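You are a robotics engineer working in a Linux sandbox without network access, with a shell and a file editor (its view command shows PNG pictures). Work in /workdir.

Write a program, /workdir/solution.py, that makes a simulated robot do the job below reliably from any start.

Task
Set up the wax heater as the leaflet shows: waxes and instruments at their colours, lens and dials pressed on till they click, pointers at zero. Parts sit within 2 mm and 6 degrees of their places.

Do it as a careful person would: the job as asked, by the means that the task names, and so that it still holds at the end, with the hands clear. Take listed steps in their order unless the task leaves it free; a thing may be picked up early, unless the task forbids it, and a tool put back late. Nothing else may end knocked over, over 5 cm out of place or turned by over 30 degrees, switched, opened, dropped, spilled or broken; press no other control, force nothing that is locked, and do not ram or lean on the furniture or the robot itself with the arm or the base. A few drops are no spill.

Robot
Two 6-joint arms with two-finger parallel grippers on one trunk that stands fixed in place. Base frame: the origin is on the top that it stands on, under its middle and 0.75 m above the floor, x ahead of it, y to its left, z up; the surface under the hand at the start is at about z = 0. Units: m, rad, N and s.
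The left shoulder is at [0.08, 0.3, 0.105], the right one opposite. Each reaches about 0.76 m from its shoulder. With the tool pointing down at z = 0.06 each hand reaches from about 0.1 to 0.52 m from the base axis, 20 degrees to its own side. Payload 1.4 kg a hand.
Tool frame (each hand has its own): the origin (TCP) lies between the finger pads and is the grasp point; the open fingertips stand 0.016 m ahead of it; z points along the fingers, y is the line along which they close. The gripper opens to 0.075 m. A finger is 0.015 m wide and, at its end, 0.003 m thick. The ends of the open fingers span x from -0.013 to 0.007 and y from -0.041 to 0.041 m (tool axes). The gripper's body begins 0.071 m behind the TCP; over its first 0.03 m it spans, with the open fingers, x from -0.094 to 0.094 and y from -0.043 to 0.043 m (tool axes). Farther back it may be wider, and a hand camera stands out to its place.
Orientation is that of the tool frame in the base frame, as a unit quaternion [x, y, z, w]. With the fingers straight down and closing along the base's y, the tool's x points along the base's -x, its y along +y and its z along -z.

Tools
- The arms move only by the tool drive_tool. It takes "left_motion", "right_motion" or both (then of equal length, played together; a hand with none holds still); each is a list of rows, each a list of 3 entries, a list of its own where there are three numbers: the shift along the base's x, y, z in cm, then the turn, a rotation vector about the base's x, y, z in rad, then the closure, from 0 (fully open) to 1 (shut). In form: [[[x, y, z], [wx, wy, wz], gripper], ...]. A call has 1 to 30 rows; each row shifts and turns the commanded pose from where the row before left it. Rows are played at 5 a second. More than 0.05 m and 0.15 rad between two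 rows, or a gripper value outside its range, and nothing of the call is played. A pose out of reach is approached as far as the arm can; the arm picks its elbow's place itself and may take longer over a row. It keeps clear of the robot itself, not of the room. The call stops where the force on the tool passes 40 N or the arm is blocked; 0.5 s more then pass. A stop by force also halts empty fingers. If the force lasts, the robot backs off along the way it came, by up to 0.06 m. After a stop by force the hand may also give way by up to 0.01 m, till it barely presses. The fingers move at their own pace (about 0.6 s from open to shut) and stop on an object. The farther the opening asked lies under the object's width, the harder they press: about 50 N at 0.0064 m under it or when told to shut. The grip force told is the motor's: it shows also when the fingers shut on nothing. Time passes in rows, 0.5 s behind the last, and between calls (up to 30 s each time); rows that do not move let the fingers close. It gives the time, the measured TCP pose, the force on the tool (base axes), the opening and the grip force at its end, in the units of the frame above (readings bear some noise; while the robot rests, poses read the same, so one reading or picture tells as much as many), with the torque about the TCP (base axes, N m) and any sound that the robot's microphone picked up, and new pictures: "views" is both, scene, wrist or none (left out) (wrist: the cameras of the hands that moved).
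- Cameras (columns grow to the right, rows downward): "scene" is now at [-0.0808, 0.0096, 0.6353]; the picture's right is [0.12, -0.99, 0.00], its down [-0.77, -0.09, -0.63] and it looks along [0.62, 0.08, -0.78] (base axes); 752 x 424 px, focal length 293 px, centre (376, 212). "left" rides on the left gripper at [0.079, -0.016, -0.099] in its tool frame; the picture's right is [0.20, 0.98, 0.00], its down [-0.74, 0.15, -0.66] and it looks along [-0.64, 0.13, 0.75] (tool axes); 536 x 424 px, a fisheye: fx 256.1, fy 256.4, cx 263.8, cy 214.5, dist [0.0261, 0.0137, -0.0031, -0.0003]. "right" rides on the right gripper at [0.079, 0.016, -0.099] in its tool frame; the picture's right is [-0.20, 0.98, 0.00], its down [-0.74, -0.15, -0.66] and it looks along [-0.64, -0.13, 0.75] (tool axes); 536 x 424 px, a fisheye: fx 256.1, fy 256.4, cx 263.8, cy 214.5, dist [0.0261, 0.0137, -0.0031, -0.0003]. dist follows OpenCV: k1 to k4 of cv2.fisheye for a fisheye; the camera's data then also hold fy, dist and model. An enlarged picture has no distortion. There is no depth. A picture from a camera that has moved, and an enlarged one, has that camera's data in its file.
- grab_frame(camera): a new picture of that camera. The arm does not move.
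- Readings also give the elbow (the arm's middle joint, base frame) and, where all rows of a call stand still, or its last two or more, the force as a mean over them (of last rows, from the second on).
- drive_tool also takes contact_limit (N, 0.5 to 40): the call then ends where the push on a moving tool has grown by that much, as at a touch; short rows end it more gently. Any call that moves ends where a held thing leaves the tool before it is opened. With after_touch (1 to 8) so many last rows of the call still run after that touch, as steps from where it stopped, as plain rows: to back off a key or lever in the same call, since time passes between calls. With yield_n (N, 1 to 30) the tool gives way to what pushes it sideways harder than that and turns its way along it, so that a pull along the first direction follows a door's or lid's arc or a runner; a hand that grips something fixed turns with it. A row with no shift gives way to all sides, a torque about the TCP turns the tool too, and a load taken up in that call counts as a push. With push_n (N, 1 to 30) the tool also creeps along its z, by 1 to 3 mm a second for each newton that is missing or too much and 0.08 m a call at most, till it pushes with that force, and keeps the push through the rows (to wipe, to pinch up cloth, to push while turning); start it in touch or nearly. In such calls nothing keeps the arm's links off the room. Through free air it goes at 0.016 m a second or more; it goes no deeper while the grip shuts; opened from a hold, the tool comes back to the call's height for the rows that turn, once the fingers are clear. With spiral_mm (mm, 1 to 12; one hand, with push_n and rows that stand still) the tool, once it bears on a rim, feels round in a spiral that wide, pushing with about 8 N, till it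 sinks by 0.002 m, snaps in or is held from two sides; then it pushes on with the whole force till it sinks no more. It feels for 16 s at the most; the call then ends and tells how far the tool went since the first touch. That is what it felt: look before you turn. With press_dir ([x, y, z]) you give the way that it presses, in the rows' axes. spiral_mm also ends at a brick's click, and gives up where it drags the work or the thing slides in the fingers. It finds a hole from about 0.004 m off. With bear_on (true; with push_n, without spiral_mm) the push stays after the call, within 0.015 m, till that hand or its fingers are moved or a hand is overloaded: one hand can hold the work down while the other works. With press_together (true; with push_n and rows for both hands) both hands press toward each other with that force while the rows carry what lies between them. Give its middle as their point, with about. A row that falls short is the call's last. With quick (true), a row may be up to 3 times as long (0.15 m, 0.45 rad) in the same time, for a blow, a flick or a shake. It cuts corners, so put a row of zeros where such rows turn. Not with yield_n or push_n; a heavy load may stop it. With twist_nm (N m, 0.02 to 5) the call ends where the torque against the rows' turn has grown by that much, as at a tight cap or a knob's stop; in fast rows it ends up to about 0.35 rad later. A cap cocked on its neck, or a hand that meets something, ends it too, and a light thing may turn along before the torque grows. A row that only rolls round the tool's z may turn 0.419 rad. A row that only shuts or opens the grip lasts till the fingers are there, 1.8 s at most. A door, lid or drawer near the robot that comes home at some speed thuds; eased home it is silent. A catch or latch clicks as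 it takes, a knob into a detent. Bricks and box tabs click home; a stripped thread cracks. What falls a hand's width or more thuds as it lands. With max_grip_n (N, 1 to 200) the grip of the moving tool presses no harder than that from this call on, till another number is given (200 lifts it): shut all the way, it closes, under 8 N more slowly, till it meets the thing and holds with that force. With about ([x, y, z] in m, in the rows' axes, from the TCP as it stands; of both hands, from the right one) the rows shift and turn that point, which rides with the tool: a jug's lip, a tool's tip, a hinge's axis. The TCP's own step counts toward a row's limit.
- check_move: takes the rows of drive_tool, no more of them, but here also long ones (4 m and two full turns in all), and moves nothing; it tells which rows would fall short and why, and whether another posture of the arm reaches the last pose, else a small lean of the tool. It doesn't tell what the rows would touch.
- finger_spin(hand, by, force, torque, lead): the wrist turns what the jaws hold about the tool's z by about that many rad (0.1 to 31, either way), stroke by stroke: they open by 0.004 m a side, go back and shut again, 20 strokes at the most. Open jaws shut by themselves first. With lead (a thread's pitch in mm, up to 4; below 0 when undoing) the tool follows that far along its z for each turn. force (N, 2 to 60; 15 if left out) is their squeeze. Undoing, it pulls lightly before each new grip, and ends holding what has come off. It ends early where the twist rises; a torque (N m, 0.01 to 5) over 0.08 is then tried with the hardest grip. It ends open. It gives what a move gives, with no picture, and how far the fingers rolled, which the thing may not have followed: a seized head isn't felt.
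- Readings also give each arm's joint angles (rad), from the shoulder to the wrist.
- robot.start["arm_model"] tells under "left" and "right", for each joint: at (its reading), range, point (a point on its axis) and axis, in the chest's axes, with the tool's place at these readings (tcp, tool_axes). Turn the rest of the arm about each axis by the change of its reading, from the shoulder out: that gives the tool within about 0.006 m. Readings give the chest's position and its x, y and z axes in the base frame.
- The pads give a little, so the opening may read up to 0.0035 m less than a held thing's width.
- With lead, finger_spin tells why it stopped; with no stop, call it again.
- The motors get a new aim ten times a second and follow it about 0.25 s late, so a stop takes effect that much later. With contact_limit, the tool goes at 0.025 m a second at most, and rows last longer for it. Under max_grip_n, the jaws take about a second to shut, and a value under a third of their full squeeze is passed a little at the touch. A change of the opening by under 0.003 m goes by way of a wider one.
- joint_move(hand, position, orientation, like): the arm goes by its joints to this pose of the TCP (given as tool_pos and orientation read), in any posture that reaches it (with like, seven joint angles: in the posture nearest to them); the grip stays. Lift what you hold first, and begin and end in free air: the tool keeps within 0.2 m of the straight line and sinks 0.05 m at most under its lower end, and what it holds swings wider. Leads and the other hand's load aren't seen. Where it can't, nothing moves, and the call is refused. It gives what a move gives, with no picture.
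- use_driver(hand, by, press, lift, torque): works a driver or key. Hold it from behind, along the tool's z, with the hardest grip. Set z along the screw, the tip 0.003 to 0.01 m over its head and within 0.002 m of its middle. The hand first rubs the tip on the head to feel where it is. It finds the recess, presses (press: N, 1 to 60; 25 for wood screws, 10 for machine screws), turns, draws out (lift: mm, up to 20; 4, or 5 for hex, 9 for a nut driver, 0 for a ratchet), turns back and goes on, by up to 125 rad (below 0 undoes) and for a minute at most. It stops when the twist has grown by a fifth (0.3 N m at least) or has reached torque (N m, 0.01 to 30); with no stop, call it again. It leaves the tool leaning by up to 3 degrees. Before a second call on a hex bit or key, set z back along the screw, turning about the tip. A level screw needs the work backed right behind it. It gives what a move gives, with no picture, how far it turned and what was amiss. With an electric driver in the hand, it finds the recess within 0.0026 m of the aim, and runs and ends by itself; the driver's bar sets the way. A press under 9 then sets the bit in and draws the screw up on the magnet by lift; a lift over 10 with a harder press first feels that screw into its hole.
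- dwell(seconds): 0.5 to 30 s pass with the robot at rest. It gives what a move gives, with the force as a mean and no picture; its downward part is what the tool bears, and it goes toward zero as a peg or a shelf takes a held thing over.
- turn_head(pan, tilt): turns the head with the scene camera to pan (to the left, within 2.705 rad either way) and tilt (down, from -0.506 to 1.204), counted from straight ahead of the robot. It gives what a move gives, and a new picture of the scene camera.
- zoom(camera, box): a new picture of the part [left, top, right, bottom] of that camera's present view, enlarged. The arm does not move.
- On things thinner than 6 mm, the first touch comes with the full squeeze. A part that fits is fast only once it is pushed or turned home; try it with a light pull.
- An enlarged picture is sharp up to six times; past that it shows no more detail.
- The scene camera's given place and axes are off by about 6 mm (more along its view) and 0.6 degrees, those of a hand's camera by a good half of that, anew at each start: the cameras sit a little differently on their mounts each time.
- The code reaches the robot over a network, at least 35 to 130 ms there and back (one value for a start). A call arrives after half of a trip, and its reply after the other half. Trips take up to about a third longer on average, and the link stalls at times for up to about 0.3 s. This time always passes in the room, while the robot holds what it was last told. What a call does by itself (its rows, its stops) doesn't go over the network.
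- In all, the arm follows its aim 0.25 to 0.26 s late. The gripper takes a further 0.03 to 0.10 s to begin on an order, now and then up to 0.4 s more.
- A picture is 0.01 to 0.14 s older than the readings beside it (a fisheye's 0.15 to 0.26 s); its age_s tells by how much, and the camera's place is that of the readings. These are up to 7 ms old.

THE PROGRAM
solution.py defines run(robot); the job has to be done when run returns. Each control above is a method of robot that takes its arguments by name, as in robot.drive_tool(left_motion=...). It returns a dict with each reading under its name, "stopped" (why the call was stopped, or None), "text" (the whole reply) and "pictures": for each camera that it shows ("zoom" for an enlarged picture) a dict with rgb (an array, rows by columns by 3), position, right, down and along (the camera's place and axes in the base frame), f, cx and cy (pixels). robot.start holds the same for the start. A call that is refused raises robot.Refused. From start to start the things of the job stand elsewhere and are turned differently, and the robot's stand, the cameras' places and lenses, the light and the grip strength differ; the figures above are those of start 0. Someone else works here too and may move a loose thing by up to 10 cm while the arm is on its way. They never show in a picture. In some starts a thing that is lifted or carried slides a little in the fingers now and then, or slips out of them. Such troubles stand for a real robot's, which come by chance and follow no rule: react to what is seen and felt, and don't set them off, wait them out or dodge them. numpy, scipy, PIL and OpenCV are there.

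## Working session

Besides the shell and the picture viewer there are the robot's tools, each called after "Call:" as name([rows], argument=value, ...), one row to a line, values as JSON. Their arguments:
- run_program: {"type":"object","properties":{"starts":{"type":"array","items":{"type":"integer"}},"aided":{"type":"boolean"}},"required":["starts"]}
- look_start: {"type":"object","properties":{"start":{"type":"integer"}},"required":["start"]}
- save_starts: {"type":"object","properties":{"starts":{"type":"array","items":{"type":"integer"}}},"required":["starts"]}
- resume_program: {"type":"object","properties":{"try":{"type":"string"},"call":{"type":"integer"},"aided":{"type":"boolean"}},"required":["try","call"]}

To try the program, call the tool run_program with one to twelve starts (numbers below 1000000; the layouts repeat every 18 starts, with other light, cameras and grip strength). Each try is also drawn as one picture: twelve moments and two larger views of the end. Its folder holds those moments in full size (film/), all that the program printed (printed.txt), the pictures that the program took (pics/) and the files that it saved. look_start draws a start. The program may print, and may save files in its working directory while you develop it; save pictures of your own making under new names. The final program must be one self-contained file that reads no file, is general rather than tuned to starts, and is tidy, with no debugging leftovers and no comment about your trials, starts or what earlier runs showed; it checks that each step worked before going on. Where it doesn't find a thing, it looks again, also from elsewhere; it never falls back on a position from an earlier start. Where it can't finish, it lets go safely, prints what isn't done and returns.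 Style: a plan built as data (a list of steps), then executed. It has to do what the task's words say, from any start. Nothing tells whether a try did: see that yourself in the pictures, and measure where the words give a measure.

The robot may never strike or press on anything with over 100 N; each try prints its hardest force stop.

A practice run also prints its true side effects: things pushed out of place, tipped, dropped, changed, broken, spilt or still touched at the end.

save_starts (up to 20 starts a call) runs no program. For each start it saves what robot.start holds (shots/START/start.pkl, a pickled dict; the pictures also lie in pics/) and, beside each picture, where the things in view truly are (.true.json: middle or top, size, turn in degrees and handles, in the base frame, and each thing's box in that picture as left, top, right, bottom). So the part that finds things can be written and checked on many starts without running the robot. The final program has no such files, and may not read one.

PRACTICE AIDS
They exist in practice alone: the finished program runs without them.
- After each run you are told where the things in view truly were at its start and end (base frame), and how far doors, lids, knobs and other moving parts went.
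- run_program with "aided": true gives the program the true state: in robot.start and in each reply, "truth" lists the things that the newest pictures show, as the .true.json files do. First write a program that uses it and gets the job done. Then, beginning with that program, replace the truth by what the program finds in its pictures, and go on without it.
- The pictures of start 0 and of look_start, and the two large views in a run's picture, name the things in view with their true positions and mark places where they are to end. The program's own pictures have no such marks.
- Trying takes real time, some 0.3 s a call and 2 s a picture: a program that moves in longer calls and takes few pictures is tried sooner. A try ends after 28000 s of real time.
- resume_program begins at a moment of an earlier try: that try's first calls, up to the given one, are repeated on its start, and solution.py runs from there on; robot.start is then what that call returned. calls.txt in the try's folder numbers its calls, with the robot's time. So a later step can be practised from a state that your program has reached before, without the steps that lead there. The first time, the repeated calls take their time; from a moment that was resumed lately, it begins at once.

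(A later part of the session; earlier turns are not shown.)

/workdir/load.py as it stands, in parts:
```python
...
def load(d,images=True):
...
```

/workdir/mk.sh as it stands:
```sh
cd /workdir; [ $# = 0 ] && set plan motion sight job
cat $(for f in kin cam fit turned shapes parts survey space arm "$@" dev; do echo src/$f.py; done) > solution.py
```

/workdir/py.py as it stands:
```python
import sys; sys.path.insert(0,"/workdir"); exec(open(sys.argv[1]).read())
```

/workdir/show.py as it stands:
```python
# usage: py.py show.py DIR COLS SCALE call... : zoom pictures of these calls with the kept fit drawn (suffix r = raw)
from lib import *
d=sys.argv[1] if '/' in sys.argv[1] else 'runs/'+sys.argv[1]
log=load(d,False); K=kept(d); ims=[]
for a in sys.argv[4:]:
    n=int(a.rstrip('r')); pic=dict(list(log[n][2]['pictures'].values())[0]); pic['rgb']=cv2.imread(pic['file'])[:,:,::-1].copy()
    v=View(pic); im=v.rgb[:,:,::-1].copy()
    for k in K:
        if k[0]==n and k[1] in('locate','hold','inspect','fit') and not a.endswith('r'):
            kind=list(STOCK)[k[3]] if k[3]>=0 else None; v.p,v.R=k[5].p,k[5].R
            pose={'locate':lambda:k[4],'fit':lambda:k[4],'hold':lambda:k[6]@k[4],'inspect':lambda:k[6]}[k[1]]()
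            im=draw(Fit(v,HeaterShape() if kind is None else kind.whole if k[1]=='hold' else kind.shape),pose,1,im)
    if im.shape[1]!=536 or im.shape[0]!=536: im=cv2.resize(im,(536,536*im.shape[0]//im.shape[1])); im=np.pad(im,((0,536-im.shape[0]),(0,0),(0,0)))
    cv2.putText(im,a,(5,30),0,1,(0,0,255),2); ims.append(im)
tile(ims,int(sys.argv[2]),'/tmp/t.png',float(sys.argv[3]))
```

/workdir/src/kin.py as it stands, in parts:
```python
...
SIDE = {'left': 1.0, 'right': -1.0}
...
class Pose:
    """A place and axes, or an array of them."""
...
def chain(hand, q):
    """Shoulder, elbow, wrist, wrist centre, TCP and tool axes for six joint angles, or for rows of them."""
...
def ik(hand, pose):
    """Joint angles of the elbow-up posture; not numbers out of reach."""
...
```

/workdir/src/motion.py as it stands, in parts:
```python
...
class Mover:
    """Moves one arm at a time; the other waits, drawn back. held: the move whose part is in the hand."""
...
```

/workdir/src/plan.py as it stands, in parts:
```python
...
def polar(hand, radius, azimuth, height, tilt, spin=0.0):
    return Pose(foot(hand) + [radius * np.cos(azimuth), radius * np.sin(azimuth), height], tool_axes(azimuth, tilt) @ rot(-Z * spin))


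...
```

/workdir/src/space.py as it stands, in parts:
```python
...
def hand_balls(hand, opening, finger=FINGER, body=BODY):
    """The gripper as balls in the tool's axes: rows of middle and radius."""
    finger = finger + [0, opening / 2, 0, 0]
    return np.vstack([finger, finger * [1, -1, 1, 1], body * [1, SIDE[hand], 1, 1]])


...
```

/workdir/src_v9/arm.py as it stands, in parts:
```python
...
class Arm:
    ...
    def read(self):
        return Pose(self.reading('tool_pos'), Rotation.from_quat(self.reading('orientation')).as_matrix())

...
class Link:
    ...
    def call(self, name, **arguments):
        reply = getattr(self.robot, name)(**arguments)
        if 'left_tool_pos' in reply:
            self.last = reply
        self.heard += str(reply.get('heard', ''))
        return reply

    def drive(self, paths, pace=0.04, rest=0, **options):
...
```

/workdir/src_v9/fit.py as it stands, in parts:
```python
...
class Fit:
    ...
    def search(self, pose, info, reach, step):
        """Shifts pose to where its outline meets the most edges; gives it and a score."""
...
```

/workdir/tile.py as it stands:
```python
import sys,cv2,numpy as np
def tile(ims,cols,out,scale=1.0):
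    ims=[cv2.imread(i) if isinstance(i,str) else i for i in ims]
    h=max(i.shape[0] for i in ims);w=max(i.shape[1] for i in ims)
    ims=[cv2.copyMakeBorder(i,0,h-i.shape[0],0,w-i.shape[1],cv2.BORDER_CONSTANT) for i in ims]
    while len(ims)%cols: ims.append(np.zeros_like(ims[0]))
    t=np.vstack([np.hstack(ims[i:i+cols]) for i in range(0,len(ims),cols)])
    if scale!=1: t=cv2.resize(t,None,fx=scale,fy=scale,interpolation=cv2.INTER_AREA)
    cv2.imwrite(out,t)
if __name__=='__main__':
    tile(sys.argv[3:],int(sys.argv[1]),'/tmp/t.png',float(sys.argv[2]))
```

```bash
cd /workdir; sed -n '/^\[97\]/,/^\[150\]/p' runs/024_start102/out.txt | cut -c1-170 | head -32; python3 - <<'E'
import pickle
L=pickle.load(open('/workdir/runs/024_start102/log.pkl','rb'))
for i in range(85,116):
    a,k,r=L[i]
    print(i,a,r.get('right_tool_pos'),r.get('right_wrist_force'),r.get('right_torque'),r.get('right_grip_width'),r.get('stopped'),r['text'][:90] if a=='check_move' else '')
E
python3 show.py runs/024_start102 3 0.8 89 103 111
```

```text
[97] STEP pot in the blue well 170
[98]  move right 4.45 last [162.5 207.4   0. ] 36 [20, 19]
[103]   locate pot 0.907 [-0.   0.2  0.1] 1 True
[106]   settle [-0.6  0.7  5. ]
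[107]   settle [0.8 1.  3.4]
[108]   settle [-0.6 -0.3  0.9]
[109]   gripped 35 19.1
[113]   hold 0.905 [ 1.8  0.2 -0.7 -0.5  3.8 -0.2] 35
[114]   heater 0.853 0.644 [ 0.3 -0.8  0.4  1.8  4.7 -3.7]
[115]   settle [0.8 1.1 1.6]
[116]   heater 0.872 0.67 [-0.2  1.1  0.3 -0.7  5.7  4.2]
[117]   settle [0.8 0.8 3. ]
[118]   settle [-0.   0.4  1.1]
[119]   settle [ 0.4 -0.2  0.6]
[119]   down [-0.5  0.3 24.4  1.5  2.4 -2.2] [-0.2, -0.4, -1.2] 
[120]   down [ 1.   0.7 16.3  4.4 -0.3 -2.6] [0.2, -0.8, 0.3] 
[121]   down [ 1.   0.8  0.1  4.4 -0.3 -2.6] [0.2, -0.7, 3.0] 
[125]   heater 0.873 0.825 [ 0.4 -1.2  0.5  1.4  1.9 -5.5]
[126]   seated pot in the blue well 0.894 0.82 0.434 [-1.2 -0.6 -0. ]
[126] STEP pot in the green well 213
[147]  move left 11.9 relay [151.8 273.1   0.7] 36 [29, 19]
[151]   locate pot 0.00599 [ 12.8 -18.1   3.4] 1 True
[154]   locate pot 0.0256 [-22.5 -19.8   0.7] 0.00745 True
[154] TROUBLE no pot where it was seen
[154] STEP pot in the green well 231
[163] survey [ 346.8 -129.4    0. ] stan:0.90(348,-346,1.0) inst:0.99(453,-396,1.0) lens:0.98(249,-387,1.0) inst:0.97(448,-327,1.0) inst:0.97(459,-466,1.0) dial:0.90(264,
[163] STEP pot in the green well 238
[165]  move left 7.32 relay [232.  311.7  -0.1] 36 [0, 0]
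[168]   locate pot 0.894 [-2.  2. -0.] 1 True
[171]   settle [ 0.9  0.9 -0.7]
[172]   settle [ 0.2 -0.7 -0.5]
[173]   gripped 35 19.5
85 check_move None None None None None every row is in reach
86 check_move None None None None None every row is in reach
87 drive_tool [0.1726, 0.1964, 0.1048] [0.1, 1.0, -0.5] [-0.02, 0.02, 0.0] 0.0442 None 
88 drive_tool [0.1731, 0.1962, 0.1047] [0.0, 0.7, 0.1] [0.0, -0.01, 0.02] 0.0664 None 
89 zoom None None None None None 
90 check_move None None None None None every row is in reach
91 drive_tool [0.1728, 0.196, 0.104] [0.9, 0.8, -0.7] [0.01, 0.03, 0.01] 0.0543 None 
92 drive_tool [0.173, 0.1992, 0.0917] [0.6, 2.5, 0.5] [0.0, 0.0, 0.01] 0.0543 None 
93 drive_tool [0.1693, 0.2003, 0.0609] [0.4, 1.1, 0.6] [-0.05, 0.04, -0.02] 0.0543 None 
94 drive_tool [0.1693, 0.2002, 0.061] [0.3, 0.4, 1.7] [-0.02, 0.0, -0.02] 0.0543 None 
95 drive_tool [0.1693, 0.2002, 0.061] [-0.6, 0.9, 0.6] [-0.02, 0.03, -0.04] 0.0543 None 
96 drive_tool [0.1692, 0.2002, 0.0609] [0.5, 1.3, 0.8] [-0.03, 0.02, 0.01] 0.0543 None 
97 drive_tool [0.1705, 0.1988, 0.1067] [0.8, -1.5, -0.4] [-0.01, -0.01, 0.04] 0.0543 None 
98 check_move None None None None None every row is in reach
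99 check_move None None None None None every row is in reach
100 drive_tool [0.1409, 0.1626, 0.1357] [1.6, 2.3, 0.9] [-0.03, -0.01, 0.04] 0.0543 None 
101 drive_tool [0.1714, 0.1951, 0.0924] [-0.9, -0.8, -0.2] [0.0, -0.02, -0.02] 0.0543 None 
102 drive_tool [0.1713, 0.1952, 0.0926] [-0.4, -0.9, 0.0] [0.01, 0.0, 0.0] 0.0664 None 
103 zoom None None None None None 
104 check_move None None None None None every row is in reach
105 drive_tool [0.1722, 0.1971, 0.0796] [-0.4, 0.3, 0.4] [-0.04, 0.03, 0.01] 0.0664 None 
106 drive_tool [0.173, 0.1961, 0.0404] [-0.4, 0.8, 0.4] [-0.01, -0.03, 0.0] 0.0664 None 
107 drive_tool [0.1717, 0.1958, 0.0421] [-0.6, -0.6, -1.0] [0.01, -0.03, -0.03] 0.0664 None 
108 drive_tool [0.1731, 0.197, 0.0446] [0.0, 0.2, -0.2] [-0.02, -0.02, -0.04] 0.0664 None 
109 drive_tool [0.1719, 0.1967, 0.0441] [-0.2, -0.8, 0.5] [-0.03, -0.03, 0.02] 0.035 None 
110 drive_tool [0.1721, 0.195, 0.0874] [0.9, -0.1, -0.8] [0.02, -0.04, 0.01] 0.035 None 
111 check_move None None None None None every row is in reach
112 drive_tool [0.3486, -0.1589, 0.1099] [0.3, -0.3, 0.4] [-0.01, 0.0, -0.01] 0.035 None 
113 zoom None None None None None 
114 zoom None None None None None 
115 drive_tool [0.3493, -0.1622, 0.0864] [-3.0, -0.3, -1.1] [0.01, 0.02, 0.03] 0.035 None Traceback (most recent call last):
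  File "/workdir/show.py", line 6, in <module>
    n=int(a.rstrip('r')); pic=dict(list(log[n][2]['pictures'].values())[0]); pic['rgb']=cv2.imread(pic['file'])[:,:,::-1].copy()
                                   ~~~~~~~~~~~~~~~~~~~~~~~~~~~~~~~~~~~~^^^
IndexError: list index out of range
```

```bash
cd /workdir; python3 - <<'E'
import pickle,glob,collections,re
L=pickle.load(open('/workdir/runs/024_start102/log.pkl','rb'))
for i in (91,92,93,94):
    a,k,r=L[i]; print(i,[k for k in r if not k.startswith(('left_','right_'))], r['text'][:150].replace('\n',' | '), '...', r['text'][-200:].replace('\n',' | '))
    import numpy as np
    print(np.sum([x[0] for x in k['right_motion']],0),len(k['right_motion']))
C=collections.Counter()
for d in glob.glob('/workdir/runs/0[12]*_start*'):
    try: L=pickle.load(open(d+'/log.pkl','rb'))
    except: continue
    for a,k,r in L:
        if a=='drive_tool':
            for key in r:
                if not key.startswith(('left_','right_')): C[re.sub(r'[\d.]+','N',key)[:100]]+=1
            if r.get('stopped'): C['S:'+re.sub(r'[\d.]+','N',r['stopped'])[:120]]+=1
for k,v in C.most_common(): print(v,k)
E
```

```text
91 ['stopped', 'text', 'clock', "right joints allow a turn about the tool's z of", 'chest position', 'chest axes', 'head pan, tilt', 'pictures'] clock: 163.0 | left_tool_pos: [0.2599, 0.3002, 0.5027] | left_orientation: [-0.001, 0.707, 0.001, 0.707] | left_wrist_force: [0.5, -0.2, -1.0] | left_mean for ...  0.275] | right joints allow a turn about the tool's z of: [0.175, 0.0] | chest position: [-0.0, 0.0, 0.105] | chest axes: [[1.0, 0.0, 0.0], [0.0, 1.0, 0.0], [0.0, 0.0, 1.0]] | head pan, tilt: [-0.002, 1.098]
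[0. 0. 0.] 1
92 ['stopped', 'text', 'clock', "right joints allow a turn about the tool's z of", 'chest position', 'chest axes', 'head pan, tilt', 'pictures'] clock: 163.9 | left_tool_pos: [0.2599, 0.3003, 0.5027] | left_orientation: [-0.001, 0.707, 0.001, 0.707] | left_wrist_force: [0.1, -0.5, 0.7] | left_torque: [ ...  0.275] | right joints allow a turn about the tool's z of: [0.175, 0.0] | chest position: [-0.0, 0.0, 0.105] | chest axes: [[1.0, 0.0, 0.0], [0.0, 1.0, 0.0], [0.0, 0.0, 1.0]] | head pan, tilt: [-0.002, 1.098]
[ 0.07804694  0.21645053 -1.46038201] 1
93 ['stopped', 'text', 'clock', 'right hand out of reach, approached as far as the arm can', "right joints allow a turn about the tool's z of", 'the right forearm leant on something, up to 7 N', 'chest position', 'chest axes', 'head pan, tilt', 'pictures'] clock: 165.1 | left_tool_pos: [0.2599, 0.3002, 0.5027] | left_orientation: [-0.001, 0.707, 0.001, 0.707] | left_wrist_force: [0.1, 0.2, 0.0] | left_torque: [- ... ol's z of: [0.0, 0.0] | the right forearm leant on something, up to 7 N | chest position: [-0.0, 0.0, 0.105] | chest axes: [[1.0, 0.0, 0.0], [0.0, 1.0, 0.0], [0.0, 0.0, 1.0]] | head pan, tilt: [-0.002, 1.098]
[-0.06513906  0.06349935 -3.49833897] 10
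94 ['stopped', 'text', 'clock', 'right hand out of reach, approached as far as the arm can', "right joints allow a turn about the tool's z of", 'the right forearm leant on something, up to 6 N', 'chest position', 'chest axes', 'head pan, tilt', 'pictures'] clock: 165.9 | left_tool_pos: [0.2599, 0.3002, 0.5027] | left_orientation: [-0.001, 0.707, 0.001, 0.707] | left_wrist_force: [-0.6, 0.0, 0.2] | left_torque: [ ... ol's z of: [0.0, 0.0] | the right forearm leant on something, up to 6 N | chest position: [-0.0, 0.0, 0.105] | chest axes: [[1.0, 0.0, 0.0], [0.0, 1.0, 0.0], [0.0, 0.0, 1.0]] | head pan, tilt: [-0.002, 1.098]
[ 0.15596111 -0.08562008 -0.86900889] 8
29891 stopped
29891 text
29891 clock
29891 chest position
29891 chest axes
29891 head pan, tilt
29891 pictures
17992 right joints allow a turn about the tool's z of
12131 left joints allow a turn about the tool's z of
3479 truth
257 heard
72 stops so far
24 right hand out of reach, approached as far as the arm can
11 the right forearm leant on something, up to N N
11 left hand out of reach, approached as far as the arm can
9 stopped in row N (right hand)
8 S:stopped in row N (right hand): the held thing left the tool; the commanded pose is now the measured one
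5 stopped in row N (left hand)
5 S:stopped in row N (left hand): the held thing left the tool; the commanded pose is now the measured one
1 S:stopped in row N (right hand): the arm was blocked; the commanded pose is now the measured one
```

```bash
cd /workdir; python3 - <<'E'
import pickle,glob,collections,re
for d in sorted(glob.glob('/workdir/runs/0*_start*')):
    try: L=pickle.load(open(d+'/log.pkl','rb'))
    except: continue
    for i,(a,k,r) in enumerate(L):
        t=r.get('text','')
        m=re.search(r'the (left|right) [^\n]*leant[^\n]*',t); o=re.search(r'(left|right) hand out of reach[^\n]*',t)
        if m or o and d[-12:]>'015':
            h=(m or o).group(1)
            print(d[14:],i,h,m and m.group(0)[9:],o and o.group(0)[-75:],r[h+'_tool_pos'],r[h+'_joint angles'])
E
grep -il "lean" runs/*/printed.txt runs/*/calls.txt | head
```

```text
007_start3 115 right None (row 1: the arm would meet the robot's body; short by 0.002 m and 0.07 rad) [0.2186, -0.3022, 0.0605] [-0.03, -0.344, 0.0, 2.353, 1.031, 1.559, 0.014]
007_start3 129 right None  joint 4 at its end (1 is at the shoulder); short by 0.012 m and 0.035 rad) [0.3268, -0.2699, 0.2666] [-0.087, -0.103, 0.0, 1.375, 1.511, 1.438, 0.805]
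011_start2 97 right None  3 (row 3: the arm would meet the other arm; short by 0.01 m and 0.017 rad) [0.1459, 0.1923, 0.0593] [1.401, 0.737, 0.0, 1.082, 0.934, 1.578, 0.0]
011_start2 98 right None 1 (row 1: the arm would meet the other arm; short by 0.007 m and 0.017 rad) [0.1459, 0.1923, 0.0593] [1.401, 0.737, 0.0, 1.082, 0.934, 1.578, 0.0]
011_start2 99 right None 1 (row 1: the arm would meet the other arm; short by 0.007 m and 0.017 rad) [0.1458, 0.1923, 0.0592] [1.401, 0.737, 0.0, 1.084, 0.934, 1.578, 0.0]
011_start2 278 right None  (row 9: the arm would meet the robot's body; short by 0.009 m and 0.0 rad) [0.0736, 0.0253, 0.0938] [1.41, 0.314, 0.0, 1.588, 1.232, 1.529, 0.794]
013_start2 103 right None 3 (row 3: the arm would meet the other arm; short by 0.011 m and 0.017 rad) [0.1443, 0.1922, 0.056] [1.408, 0.757, 0.0, 1.056, 0.958, 1.6, 0.024]
013_start2 142 right None 3 (row 3: the arm would meet the other arm; short by 0.009 m and 0.017 rad) [0.1452, 0.1928, 0.0587] [1.407, 0.759, 0.0, 1.045, 0.965, 1.602, 0.031]
013_start2 636 right None  joint 4 at its end (1 is at the shoulder); short by 0.015 m and 0.017 rad) [0.2399, -0.0813, 0.1413] [0.796, 0.312, 0.0, 1.429, 1.522, 1.337, -0.332]
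013_start2 1615 right None  (row 3: the arm would meet the robot's body; short by 0.007 m and 0.0 rad) [0.1787, -0.2621, 0.0338] [0.194, -0.599, 0.0, 2.59, 0.963, 1.585, 0.382]
014_start4 132 left None ow 13: the arm would meet the robot's body; short by 0.001 m and 0.122 rad) [0.1053, 0.3989, 0.0908] [-1.183, -0.356, 0.0, 2.276, 1.332, 1.532, -0.042]
014_start4 137 left None row 1: the arm would meet the robot's body; short by 0.001 m and 0.122 rad) [0.1053, 0.3989, 0.0907] [-1.183, -0.356, 0.0, 2.276, 1.332, 1.532, -0.042]
014_start4 142 left None row 1: the arm would meet the robot's body; short by 0.003 m and 0.122 rad) [0.1053, 0.3989, 0.0907] [-1.183, -0.356, 0.0, 2.276, 1.33, 1.532, -0.042]
014_start4 147 left None row 1: the arm would meet the robot's body; short by 0.002 m and 0.122 rad) [0.1051, 0.3988, 0.0909] [-1.183, -0.358, 0.0, 2.276, 1.332, 1.532, -0.044]
014_start4 152 left None row 1: the arm would meet the robot's body; short by 0.002 m and 0.122 rad) [0.1051, 0.3988, 0.0909] [-1.183, -0.358, 0.0, 2.276, 1.332, 1.532, -0.044]
014_start4 157 left None row 1: the arm would meet the robot's body; short by 0.002 m and 0.122 rad) [0.1051, 0.3988, 0.0909] [-1.183, -0.358, 0.0, 2.276, 1.332, 1.532, -0.044]
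014_start4 162 left None row 1: the arm would meet the robot's body; short by 0.002 m and 0.122 rad) [0.1051, 0.3988, 0.0908] [-1.183, -0.358, 0.0, 2.276, 1.332, 1.532, -0.044]
014_start4 167 left None row 1: the arm would meet the robot's body; short by 0.002 m and 0.122 rad) [0.1051, 0.3988, 0.0908] [-1.183, -0.358, 0.0, 2.278, 1.332, 1.532, -0.044]
014_start4 172 left None row 1: the arm would meet the robot's body; short by 0.001 m and 0.122 rad) [0.1051, 0.3988, 0.0908] [-1.183, -0.358, 0.0, 2.278, 1.332, 1.532, -0.044]
014_start4 177 left None row 1: the arm would meet the robot's body; short by 0.002 m and 0.122 rad) [0.1051, 0.3987, 0.0908] [-1.183, -0.358, 0.0, 2.278, 1.332, 1.532, -0.044]
014_start6 260 right None 3 (row 3: the arm would meet the other arm; short by 0.011 m and 0.017 rad) [0.1059, 0.1511, 0.0443] [1.463, 0.75, 0.0, 1.1, 1.108, 1.6, 0.19]
014_start6 261 right None ow 1 (row 1: the arm would meet the other arm; short by 0.01 m and 0.0 rad) [0.1059, 0.151, 0.0443] [1.463, 0.75, 0.0, 1.1, 1.108, 1.6, 0.19]
014_start6 262 right None w 1 (row 1: the arm would meet the other arm; short by 0.009 m and 0.0 rad) [0.1055, 0.1508, 0.0429] [1.463, 0.75, 0.0, 1.105, 1.105, 1.6, 0.192]
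014_start6 263 right None w 1 (row 1: the arm would meet the other arm; short by 0.007 m and 0.0 rad) [0.1054, 0.1508, 0.0429] [1.463, 0.75, 0.0, 1.105, 1.105, 1.6, 0.192]
014_start6 270 right None row 3: the arm would meet the robot's body; short by 0.011 m and 0.017 rad) [0.1045, 0.1503, 0.0442] [1.466, 0.75, 0.0, 1.1, 1.112, 1.607, 0.195]
014_start6 271 right None w 1 (row 1: the arm would meet the other arm; short by 0.011 m and 0.0 rad) [0.1045, 0.1503, 0.0444] [1.466, 0.749, 0.0, 1.1, 1.112, 1.607, 0.195]
014_start6 272 right None w 1 (row 1: the arm would meet the other arm; short by 0.011 m and 0.0 rad) [0.1045, 0.1503, 0.0444] [1.466, 0.749, 0.0, 1.1, 1.112, 1.607, 0.195]
015_start9 668 right  forearm leant on something, up to 30 N None [0.4248, -0.5859, 0.0839] [-0.892, 0.742, 0.0, 1.089, 1.347, 1.171, 1.777]
015_start9 669 right  forearm leant on something, up to 9 N None [0.4228, -0.5955, 0.1054] [-0.873, 0.747, 0.0, 0.953, 1.34, 0.787, -1.269]
015_start9 671 right  forearm leant on something, up to 7 N None [0.4193, -0.5941, 0.0761] [-0.871, 0.71, 0.0, 1.126, 1.194, 0.801, -1.269]
015_start9 673 right  forearm leant on something, up to 6 N None [0.4182, -0.5905, 0.08] [-0.871, 0.756, 0.0, 1.035, 1.293, 0.791, -1.269]
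015_start9 674 right  forearm leant on something, up to 11 N None [0.4185, -0.5904, 0.0366] [-0.873, 0.759, 0.0, 1.204, 1.108, 0.785, -1.26]
015_start9 678 right  forearm leant on something, up to 14 N None [0.4095, -0.5783, 0.0766] [-0.869, 0.799, 0.0, 0.981, 1.41, 0.787, -1.281]
015_start9 679 right  forearm leant on something, up to 8 N None [0.4059, -0.1385, 0.1068] [0.255, 0.274, 0.0, 1.63, 1.042, 0.908, -1.286]
024_start102 93 right  forearm leant on something, up to 7 N w 3 (row 3: the arm would meet the other arm; short by 0.006 m and 0.0 rad) [0.1693, 0.2003, 0.0609] [1.545, 0.869, 0.0, 0.941, 1.262, 1.92, -1.897]
024_start102 94 right  forearm leant on something, up to 6 N w 1 (row 1: the arm would meet the other arm; short by 0.011 m and 0.0 rad) [0.1693, 0.2002, 0.061] [1.545, 0.869, 0.0, 0.941, 1.262, 1.92, -1.897]
024_start102 95 right None ow 1 (row 1: the arm would meet the other arm; short by 0.01 m and 0.0 rad) [0.1693, 0.2002, 0.061] [1.545, 0.869, 0.0, 0.941, 1.262, 1.92, -1.897]
024_start102 96 right  forearm leant on something, up to 5 N w 1 (row 1: the arm would meet the other arm; short by 0.008 m and 0.0 rad) [0.1692, 0.2002, 0.0609] [1.545, 0.869, 0.0, 0.941, 1.262, 1.92, -1.897]
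024_start102 97 right  forearm leant on something, up to 4 N None [0.1705, 0.1988, 0.1067] [1.541, 0.89, 0.0, 0.723, 1.459, 1.92, -1.901]
```

```bash
cd /workdir; cat > t_lean.py <<'E'
from lib import *
import pickle,glob,re
rows=[]
for d in sorted(glob.glob('/workdir/runs/0[12]*_start*')):
    try: L=pickle.load(open(d+'/log.pkl','rb'))
    except: continue
    for i,(a,k,r) in enumerate(L):
        if a!='drive_tool': continue
        for h in SIDE:
            if h+'_motion' in k: rows.append((d[14:],i,h,np.delete(r[h+'_joint angles'],2),r[h+'_grip_width'],f'the {h} forearm leant' in r['text']))
out=[]
for h in SIDE:
    R=[x for x in rows if x[2]==h]; q=np.array([x[3] for x in R])
    sh,el,wr,ce,tcp,A=chain(h,q); balls=hand_balls(h,.04)[-19:]; P=Pose(tcp,A)@balls[:,:3]
    d=(wr-el); t=np.clip(((P-el[:,None])*d[:,None]).sum(-1)/(d*d).sum(-1)[:,None],0,1)
    g=np.linalg.norm(P-el[:,None]-t[...,None]*d[:,None],axis=-1)-balls[:,3]
    out+=[(g[n,-4:].min()*1000,g[n,:12].min()*1000,x) for n,x in enumerate(R)]
out.sort(key=lambda x:x[0])
for o in out[:12]+[o for o in out if o[2][5]]: print('%.0f %.0f'%o[:2],*o[2])
E
python3 py.py t_lean.py; grep -n "^\[66[0-9]\|^\[67[0-9]" runs/015_start9/out.txt | cut -c1-150; grep -n "sides" src/survey.py
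```

```text
67 106 024_start93 209 left [0.094 0.387 1.89  0.817 0.485 1.73 ] 0.0345 False
67 106 024_start93 207 left [0.094 0.478 1.969 0.63  0.485 1.731] 0.0255 False
67 106 024_start93 208 left [0.093 0.478 1.969 0.632 0.485 1.731] 0.0345 False
68 106 024_start93 204 left [0.098 0.475 1.974 0.623 0.487 1.733] 0.0255 False
68 106 024_start93 206 left [0.094 0.478 1.969 0.63  0.487 1.735] 0.0255 False
68 106 024_start93 205 left [0.094 0.475 1.972 0.627 0.489 1.738] 0.0255 False
68 106 014_start3 182 left [0.096 0.468 1.983 0.593 0.489 1.744] 0.0255 False
68 106 024_start93 203 left [0.098 0.476 1.967 0.632 0.49  1.738] 0.0255 False
68 106 014_start3 184 left [0.096 0.375 1.899 0.778 0.489 1.747] 0.0345 False
68 106 014_start3 183 left [0.098 0.468 1.983 0.593 0.489 1.747] 0.0345 False
68 106 014_start3 181 left [0.096 0.468 1.984 0.592 0.49  1.742] 0.0255 False
68 106 024_start93 202 left [0.098 0.478 1.965 0.634 0.492 1.733] 0.0255 False
103 136 015_start9 668 right [-0.892  0.742  1.089  1.347  1.171  1.777] 0.0517 True
105 138 024_start102 93 right [ 1.545  0.869  0.941  1.262  1.92  -1.897] 0.0543 True
105 138 024_start102 94 right [ 1.545  0.869  0.941  1.262  1.92  -1.897] 0.0543 True
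105 138 024_start102 96 right [ 1.545  0.869  0.941  1.262  1.92  -1.897] 0.0543 True
105 134 024_start102 97 right [ 1.541  0.89   0.723  1.459  1.92  -1.901] 0.0543 True
126 120 015_start9 678 right [-0.869  0.799  0.981  1.41   0.787 -1.281] 0.0218 True
128 121 015_start9 669 right [-0.873  0.747  0.953  1.34   0.787 -1.269] 0.0517 True
128 121 015_start9 673 right [-0.871  0.756  1.035  1.293  0.791 -1.269] 0.0517 True
129 127 015_start9 679 right [ 0.255  0.274  1.63   1.042  0.908 -1.286] 0.0216 True
129 121 015_start9 674 right [-0.873  0.759  1.204  1.108  0.785 -1.26 ] 0.0517 True
129 122 015_start9 671 right [-0.871  0.71   1.126  1.194  0.801 -1.269] 0.0517 True
384:[663]   heater 0.884 0.633 [-0.4 -0.2  0.2  2.6  5.9  2.4]
385:[664]   seated right dial at zero 0.894 0.858 0.194 [ 0.   0.4 -0.6]
386:[664] STEP stand in its frame 817
387:[664]  move right 1.8 last [ 428.6 -585.7    1.6] 22 [14, 10]
388:[667]   mat 0.666 [-0.1 -4.9 -0.   0.  -0.   2.6]
389:[667]   locate stand 0.645 [-3.5  0.8  4.2] 0.985 False
390:[667]  move right 3.1 last [ 424.2 -583.3    5.6] 22 [25, 19]
391:[668] TROUBLE stopped in row 4 (right hand): the arm was blocked; the commanded pose is now the measured one
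392:[668] STEP stand in its frame 826
393:[668]  move right 4.83 last [ 424.2 -583.3    5.6] 22 [44, 40]
394:[670]   locate stand 0.595 [-4.  -2.9 -0.5] 0.993 False
395:[670]   mat 0.616 [-0.  -1.3 -0.   0.  -0.   2.1]
396:[672]   mat 0.718 [ 0.   0.9  0.  -0.  -0.1  2.1]
397:[672]   locate stand 0.626 [-1.1  0.7  2.4] 0.984 False
398:[672]   mat 0.762 [-0.  -0.  -0.   0.   0.  -1.3]
399:[674]   settle [-0.7 -0.4  1.1]
400:[675]   settle [0.1 1.  1.5]
401:[676]   settle [0.7 0.2 0.8]
402:[677]   gripped 21.8 20.5
226:    chart.keep_off(room.sides)
302:def find_sides(chart, table):
306:    sides = []
309:        sides.append(Solid(Pose(Y * s * (np.percentile(s * ends[:, 1], 80) + 0.5)), (2, 0.5, height)))
310:    return sides
323:    if room.sides:
332:    room.sides = room.sides or find_sides(chart, table)
333:    chart.keep_off(room.sides)
```

```bash
cd /workdir; ls runs/015_start9/film; sed -n 296,335p src/survey.py; python3 - <<'E'
import cv2,glob,numpy as np
f=sorted(glob.glob('/workdir/runs/015_start9/film/*'))
a=[cv2.imread(x) for x in (f[0],f[-3],f[-2])]+[cv2.imread('/workdir/shots/9/pics/000_scene.png')]
print([x.shape for x in a])
a=[cv2.resize(x,(800,int(800*x.shape[0]/x.shape[1]))) for x in a]; h=max(x.shape[0] for x in a)
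a=[np.pad(x,((0,h-x.shape[0]),(0,0),(0,0))) for x in a]
cv2.imwrite('/tmp/t.png',np.vstack([np.hstack(a[:2]),np.hstack(a[2:])]))
E
```

```text
00_0s.png
01_50s.png
02_87s.png
03_114s.png
04_166s.png
05_234s.png
06_328s.png
07_456s.png
08_632s.png
09_740s.png
10_868s.png
11_992s.png
    chart = Chart(view, -0.012, centre, half)
    chart.cover(solids, 8)
    bare = chart.free & (chart.rgb.max(2) < 245) & (chart.rgb.mean(2) > 25)
    return view.cast + (np.median(chart.chroma[bare], 0) - TABLE_CHROMA if bare.sum() > 100 else 0)


def find_sides(chart, table):
    """Blocks that stand for the next table on the left and for the wall on the right."""
    table = cv2.morphologyEx(table.astype(np.uint8), cv2.MORPH_OPEN, np.ones((7, 7))) > 0
    rows = [i for i in range(0, len(table), 4) if table[i].any()]
    sides = []
    for s, height in ((1, 0.05), (-1, 1.0)):
        ends = chart.view.on_level(np.array([chart.px[i][table[i]][::-s][0] for i in rows]), 0.0)
        sides.append(Solid(Pose(Y * s * (np.percentile(s * ends[:, 1], 80) + 0.5)), (2, 0.5, height)))
    return sides


def chart_room(view, room, arms):
    """Finds what the scene camera's view shows of the heater and the furniture; tells whether the heater is there."""
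    view.cast = table_cast(view, (0.17, 0), (0.07, 0.25))
    if room.eye is None:
        heater = find_heater(view)
        if heater is None or heater.score < 0.45:
            return False
        room.eye = true_eye(view, heater)
        room.heater = flat(room.eye @ Pose(view.p, view.R).inv @ heater.pose)
    view.p, view.R = room.eye.p, room.eye.R
    if room.sides:
        heater = max((refind_heater(view, room, reach) for reach in (0.008, 0.12)), key=lambda f: f.score)
        if heater.score < 0.4:
            return False
        if np.linalg.norm(heater.pose.minus(room.heater) * [1, 1, 0, 0, 0, 0.1]) > 0.004:
            room.heater = flat(heater.pose)
    chart = Chart(view, 0.004)
    chart.cover([heater_body(room.heater)] + room.fitted(room.heater) + BASES + BASE_PLATES + arms)
    table = (np.linalg.norm(chart.chroma - TABLE_CHROMA, axis=2) < 0.08) & chart.free
    room.sides = room.sides or find_sides(chart, table)
    chart.keep_off(room.sides)
    room.mats, room.leaflet = find_furniture(chart, table)
    return True
[(400, 640, 3), (400, 640, 3), (400, 640, 3), (424, 752, 3)]
```

View /tmp/t.png

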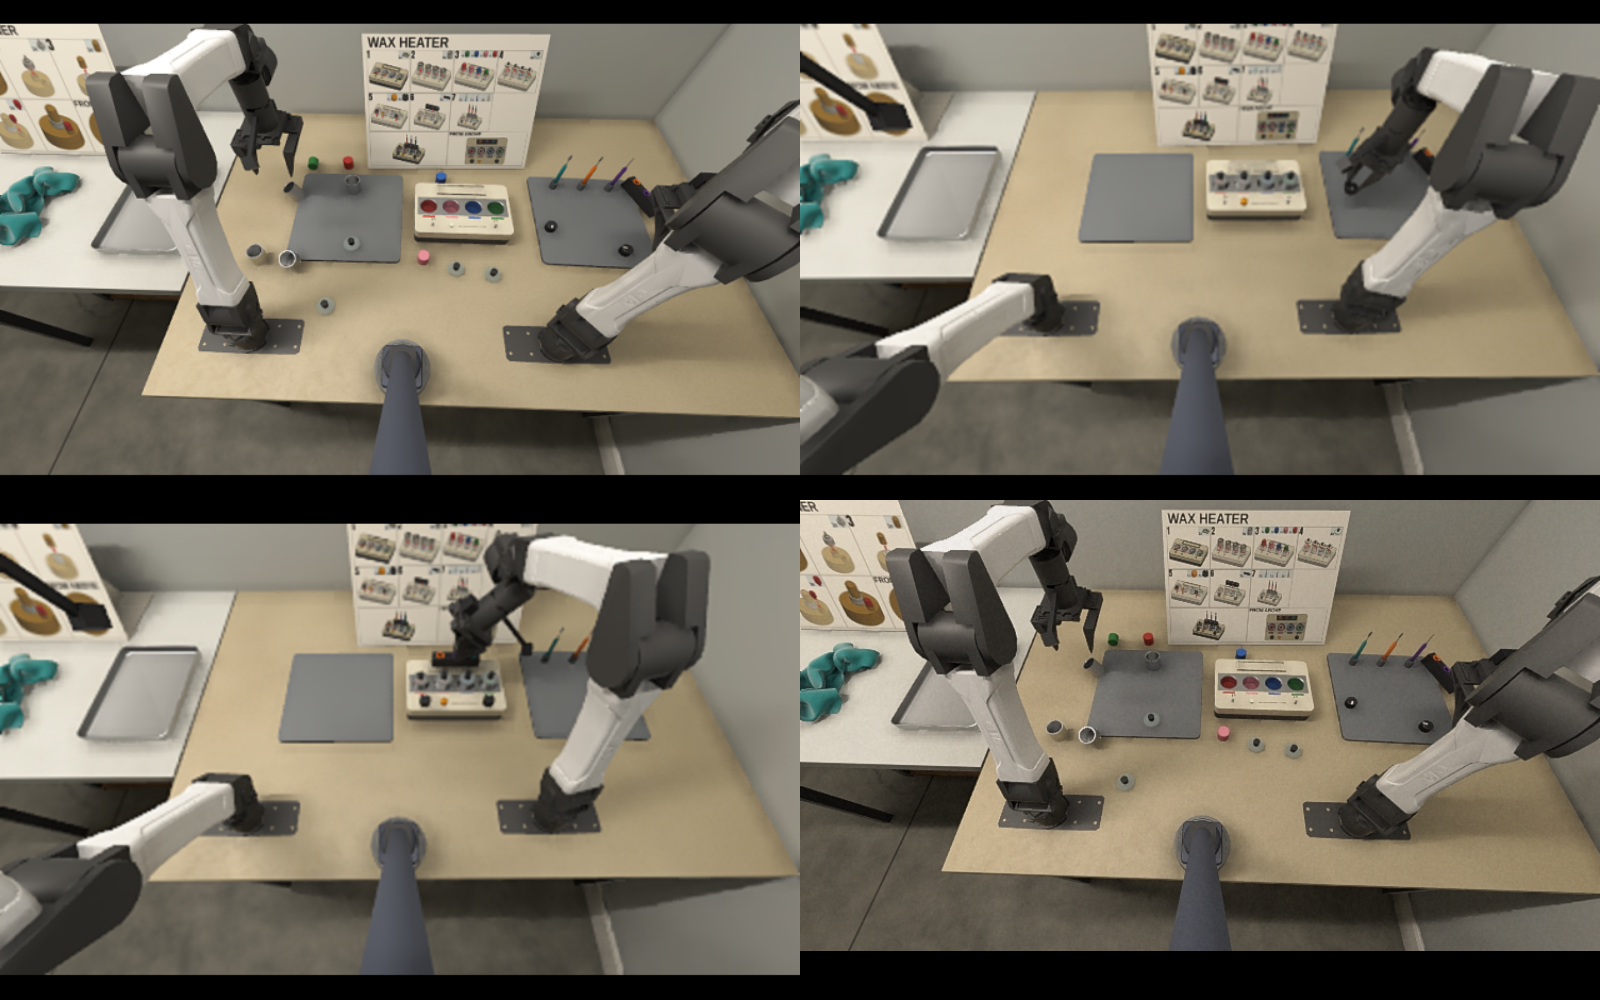

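```bash
cd /workdir; cat > src/e11.py <<'E'
def run(robot):
    job=Mover(robot); L=job.link
    L.drive({a:[ik(a.hand,polar(a.hand,.3,0,.15,.2))] for a in job.arms},rest=2)
    for pan,tilt in ((-1.4,.3),(-.7,.1),(.7,.1),(1.4,.3)):
        L.call('turn_head',pan=pan,tilt=tilt)
E
sh mk.sh plan motion e11
```

```text
(no output)
```

Call:
run_program(starts=[9])

```text
start 9: the program ran to its end; ended at 10 s after 5 calls; force stops 0; side effects: none; picture: runs/027_start9/film.png
truly, at the start (base frame, m): wax heater middle [0.357, -0.131, 0.028], turned -90.0 degrees; steel wax pot middle [0.411, 0.279, 0.024], turned -14.0 degrees; red wax plug middle [0.524, 0.158, 0.013], turned 75.0 degrees; clear pot lid middle [0.27, 0.122, 0.02], turned -164.0 degrees; steel wax pot middle [0.232, 0.327, 0.019], turned 158.0 degrees; pink wax plug middle [0.24, -0.041, 0.013], turned 56.0 degrees; clear pot lid middle [0.218, -0.113, 0.012], turned 74.0 degrees; steel wax pot middle [0.434, 0.134, 0.027], turned 14.0 degrees; blue wax plug middle [0.474, -0.088, 0.013], turned -159.0 degrees; clear pot lid middle [0.123, 0.162, 0.012], turned 148.0 degrees; steel wax pot middle [0.22, 0.25, 0.024], turned 96.0 degrees; green wax plug middle [0.52, 0.253, 0.013], turned 93.0 degrees; clear pot lid middle [0.206, -0.193, 0.012], turned 161.0 degrees; instrument stand middle [0.424, -0.582, 0.021], turned -155.0 degrees; orange waxing instrument middle [0.458, -0.445, 0.062], turned -91.0 degrees; purple waxing instrument middle [0.456, -0.515, 0.062], turned -91.0 degrees
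truly, at the end (base frame, m): wax heater middle [0.357, -0.131, 0.028], turned -90.0 degrees; steel wax pot middle [0.411, 0.279, 0.024], turned -14.0 degrees; red wax plug middle [0.524, 0.158, 0.013], turned 75.0 degrees; clear pot lid middle [0.27, 0.122, 0.02], turned -164.0 degrees; steel wax pot middle [0.232, 0.327, 0.019], turned 158.0 degrees; steel wax pot middle [0.434, 0.134, 0.027], turned 14.0 degrees; blue wax plug middle [0.474, -0.088, 0.013], turned -159.0 degrees; steel wax pot middle [0.22, 0.25, 0.024], turned 96.0 degrees; green wax plug middle [0.52, 0.253, 0.013], turned 93.0 degrees; instrument stand middle [0.424, -0.582, 0.021], turned -155.0 degrees; orange waxing instrument middle [0.458, -0.445, 0.062], turned -91.0 degrees; purple waxing instrument middle [0.456, -0.515, 0.062], turned -91.0 degrees; teal waxing instrument middle [0.46, -0.375, 0.062], turned -91.0 degrees; heater dial middle [0.331, -0.342, 0.016], turned 71.0 degrees; heater dial middle [0.271, -0.497, 0.016], turned -20.0 degrees; right wax heater board middle [0.363, -0.443, 0.014], turned -91.0 degrees
```

```bash
cd /workdir; ls runs/027_start9/pics | head -20; python3 tile.py 2 1 $(ls runs/027_start9/pics/*scene.png | tail -4)
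```

```text
000_left.json
000_left.png
000_right.json
000_right.png
000_scene.json
000_scene.png
002_scene.json
002_scene.png
003_scene.json
003_scene.png
004_scene.json
004_scene.png
005_scene.json
005_scene.png
```

View /tmp/t.png

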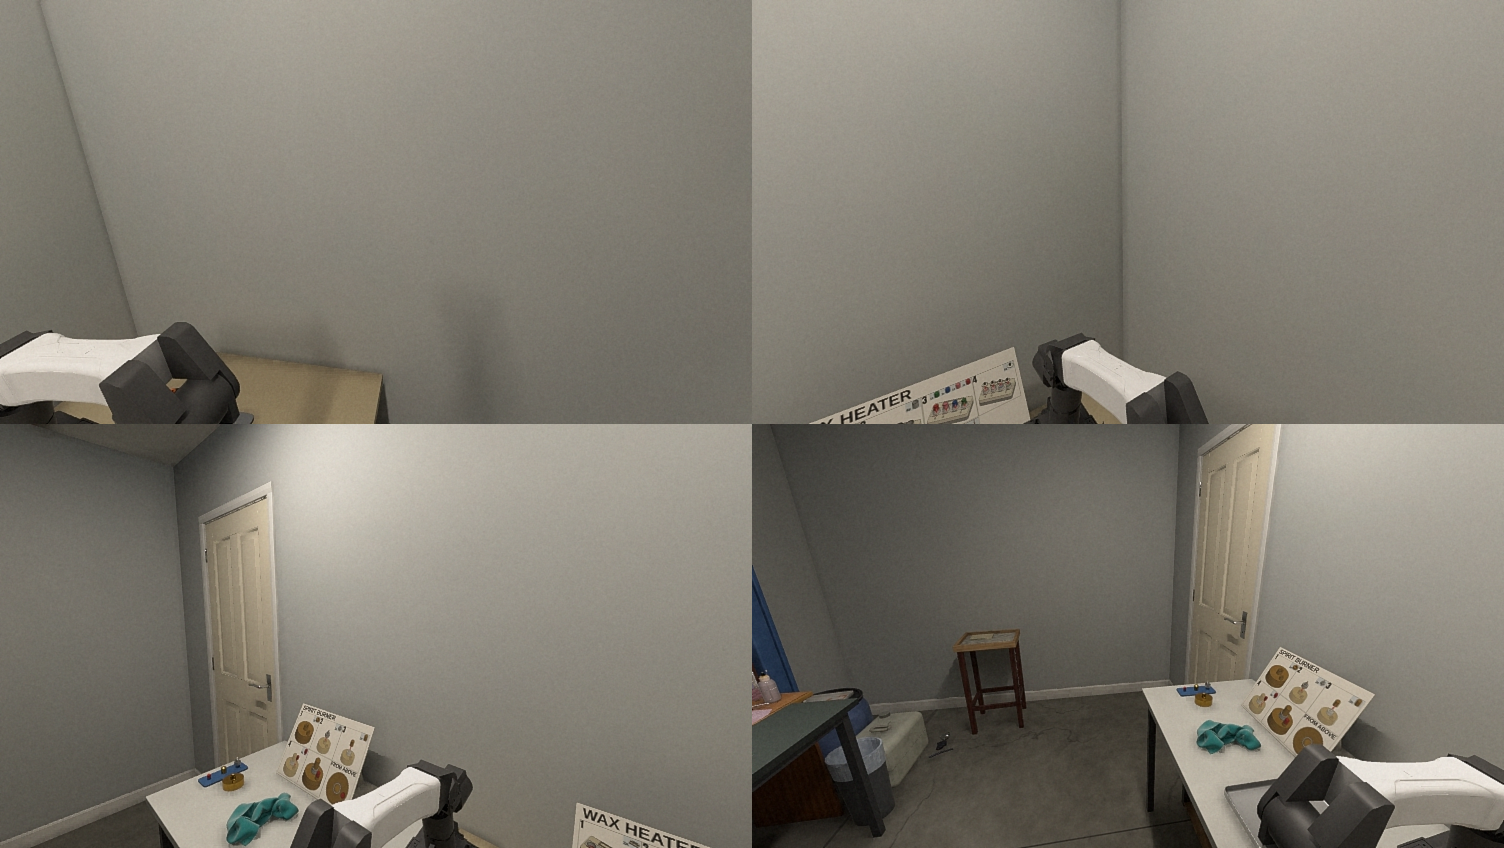

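```bash
cd /workdir; cat > t_lean2.py <<'E'
exec(open('t_lean.py').read().split("out=[]")[0])
Q=np.array([x[3] for x in rows]); fl=np.array([x[5] for x in rows])
for i in np.flatnonzero(fl)[[0,1,5,7,10]]:
    print('FLAG',*rows[i])
    d=np.abs(Q[:,3:]-Q[i,3:]).max(1); seen={rows[i][0]}
    for j in np.argsort(d):
        if rows[j][0] not in seen and len(seen)<4: seen.add(rows[j][0]); print('   wrist like %.2f'%d[j],*rows[j])
    d=np.abs(Q[:,:3]-Q[i,:3]).max(1)+np.array([x[2]!=rows[i][2] for x in rows]); seen={rows[i][0]}
    for j in np.argsort(d):
        if rows[j][0] not in seen and len(seen)<3: seen.add(rows[j][0]); print('   arm like %.2f'%d[j],*rows[j])
L=pickle.load(open('runs/015_start9/log.pkl','rb'))
for i in range(664,681):
    a,k,r=L[i]
    if a=='drive_tool': print(i,len(k['right_motion']),r['right_joint angles'],r['right_elbow'],r['right_wrist_force'],r['left_elbow'],[x for x in r if 'leant' in x])
E
python3 py.py t_lean2.py
```

```text
FLAG 015_start9 668 right [-0.892  0.742  1.089  1.347  1.171  1.777] 0.0517 True
   wrist like 0.03 019_start76 322 left [0.714 0.559 1.159 1.377 1.204 1.772] 0.0224 False
   wrist like 0.03 019_start74 71 right [0.799 0.895 0.728 1.382 1.206 1.763] 0.035 False
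   wrist like 0.04 017_start31 95 left [0.611 0.695 1.004 1.33  1.208 1.813] 0.0351 False
   arm like 0.10 019_start68 472 right [-0.796  0.813  1.089  0.916  1.354 -0.328] 0.0218 False
   arm like 0.14 015_start24 410 right [-1.004  0.599  1.23   1.304  1.574  1.78 ] 0.0248 False
FLAG 015_start9 669 right [-0.873  0.747  0.953  1.34   0.787 -1.269] 0.0517 True
   wrist like 0.23 015_start12 467 left [ 0.035  0.723  1.072  1.112  0.916 -1.194] 0.0255 False
   wrist like 0.26 014_start1 493 right [ 0.279  0.302  1.442  1.14   1.045 -1.009] 0.008 False
   wrist like 0.27 015_start24 433 right [ 0.051  0.433  1.361  1.264  1.056 -1.381] 0.0219 False
   arm like 0.08 019_start68 470 right [-0.806  0.831  0.929  1.068  1.346 -0.339] 0.0519 False
   arm like 0.16 024_start96 486 right [-0.716  0.599  1.     1.056  1.363 -0.354] 0.039 False
FLAG 015_start9 678 right [-0.869  0.799  0.981  1.41   0.787 -1.281] 0.0218 True
   wrist like 0.27 015_start24 434 right [ 0.052  0.433  1.361  1.264  1.056 -1.381] 0.0219 False
   wrist like 0.27 014_start1 491 right [ 0.283  0.304  1.424  1.154  1.049 -1.011] 0.008 False
   wrist like 0.27 024_start96 439 right [ 0.052  0.344  1.363  1.257  1.061 -1.367] 0.0216 False
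   arm like 0.06 019_start68 470 right [-0.806  0.831  0.929  1.068  1.346 -0.339] 0.0519 False
   arm like 0.18 024_start96 484 right [-0.714  0.618  0.913  1.127  1.365 -0.354] 0.039 False
FLAG 024_start102 93 right [ 1.545  0.869  0.941  1.262  1.92  -1.897] 0.0543 True
   wrist like 0.02 019_start71 120 left [-0.634  0.754  1.026  1.243  1.922 -1.885] 0.0351 False
   wrist like 0.04 017_start33 348 right [ 1.133  0.656  1.145  1.232  1.888 -1.859] 0.015 False
   wrist like 0.04 024_start93 180 left [ 1.014  0.75   1.08   1.253  1.881 -1.892] 0.0348 False
   arm like 0.10 015_start24 243 right [ 1.47   0.773  0.902  1.288  1.515 -0.305] 0.0135 False
   arm like 0.10 014_start6 256 right [1.45  0.766 0.925 1.265 1.595 0.183] 0.0437 False
FLAG 024_start102 97 right [ 1.541  0.89   0.723  1.459  1.92  -1.901] 0.0543 True
   wrist like 0.04 018_start66 122 right [ 0.728  0.902  0.74   1.435  1.906 -1.939] 0.0 False
   wrist like 0.05 024_start93 171 left [ 1.011  0.761  0.915  1.414  1.866 -1.894] 0.0348 False
   wrist like 0.06 017_start31 257 left [ 1.089  0.836  0.728  1.415  1.864 -1.929] 0.0257 False
   arm like 0.12 011_start2 101 right [1.424 0.777 0.81  1.185 1.599 0.024] 0.0347 False
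   arm like 0.13 013_start2 143 right [1.41  0.778 0.815 1.173 1.602 0.033] 0.0669 False
665 21 [-0.84, 0.649, 0.0, 1.185, 1.257, 1.323, 1.852] [0.18, -0.4339, 0.315] [-0.5, -1.2, -0.5] [-0.083, 0.2999, 0.3131] []
666 1 [-0.84, 0.656, 0.0, 1.175, 1.269, 1.323, 1.852] [0.181, -0.4351, 0.314] [-0.8, 1.2, -1.5] [-0.083, 0.2999, 0.3131] []
668 4 [-0.892, 0.742, 0.0, 1.089, 1.347, 1.171, 1.777] [0.1852, -0.4539, 0.3] [-0.2, 0.1, 0.7] [-0.083, 0.2999, 0.3131] ['the right forearm leant on something, up to 30 N']
669 29 [-0.873, 0.747, 0.0, 0.953, 1.34, 0.787, -1.269] [0.1881, -0.4529, 0.299] [-3.0, 2.3, -0.1] [-0.0829, 0.299, 0.3129] ['the right forearm leant on something, up to 9 N']
671 3 [-0.871, 0.71, 0.0, 1.126, 1.194, 0.801, -1.269] [0.184, -0.447, 0.3048] [1.8, -2.9, 0.0] [-0.0829, 0.299, 0.3129] ['the right forearm leant on something, up to 7 N']
673 1 [-0.871, 0.756, 0.0, 1.035, 1.293, 0.791, -1.269] [0.1889, -0.4541, 0.2969] [-2.2, 5.0, -0.6] [-0.0829, 0.299, 0.3129] ['the right forearm leant on something, up to 6 N']
674 10 [-0.873, 0.759, 0.0, 1.204, 1.108, 0.785, -1.26] [0.1899, -0.455, 0.296] [-0.9, 0.7, -0.8] [-0.0829, 0.299, 0.3129] ['the right forearm leant on something, up to 11 N']
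675 8 [-0.876, 0.759, 0.0, 1.204, 1.108, 0.787, -1.269] [0.189, -0.4551, 0.2962] [-1.2, 2.9, -0.4] [-0.0829, 0.299, 0.3129] []
676 8 [-0.874, 0.756, 0.0, 1.208, 1.11, 0.787, -1.264] [0.189, -0.4539, 0.297] [-2.6, 3.7, -0.6] [-0.0829, 0.299, 0.3129] []
677 1 [-0.876, 0.756, 0.0, 1.203, 1.115, 0.787, -1.267] [0.189, -0.4539, 0.297] [-0.1, -1.2, 0.5] [-0.0829, 0.299, 0.3129] []
678 7 [-0.869, 0.799, 0.0, 0.981, 1.41, 0.787, -1.281] [0.195, -0.4602, 0.2891] [-1.9, 2.1, -1.9] [-0.0829, 0.299, 0.3129] ['the right forearm leant on something, up to 14 N']
679 20 [0.255, 0.274, 0.0, 1.63, 1.042, 0.908, -1.286] [0.148, -0.2772, 0.3591] [-0.9, 0.7, -1.4] [-0.0829, 0.299, 0.3129] ['the right forearm leant on something, up to 8 N']
```

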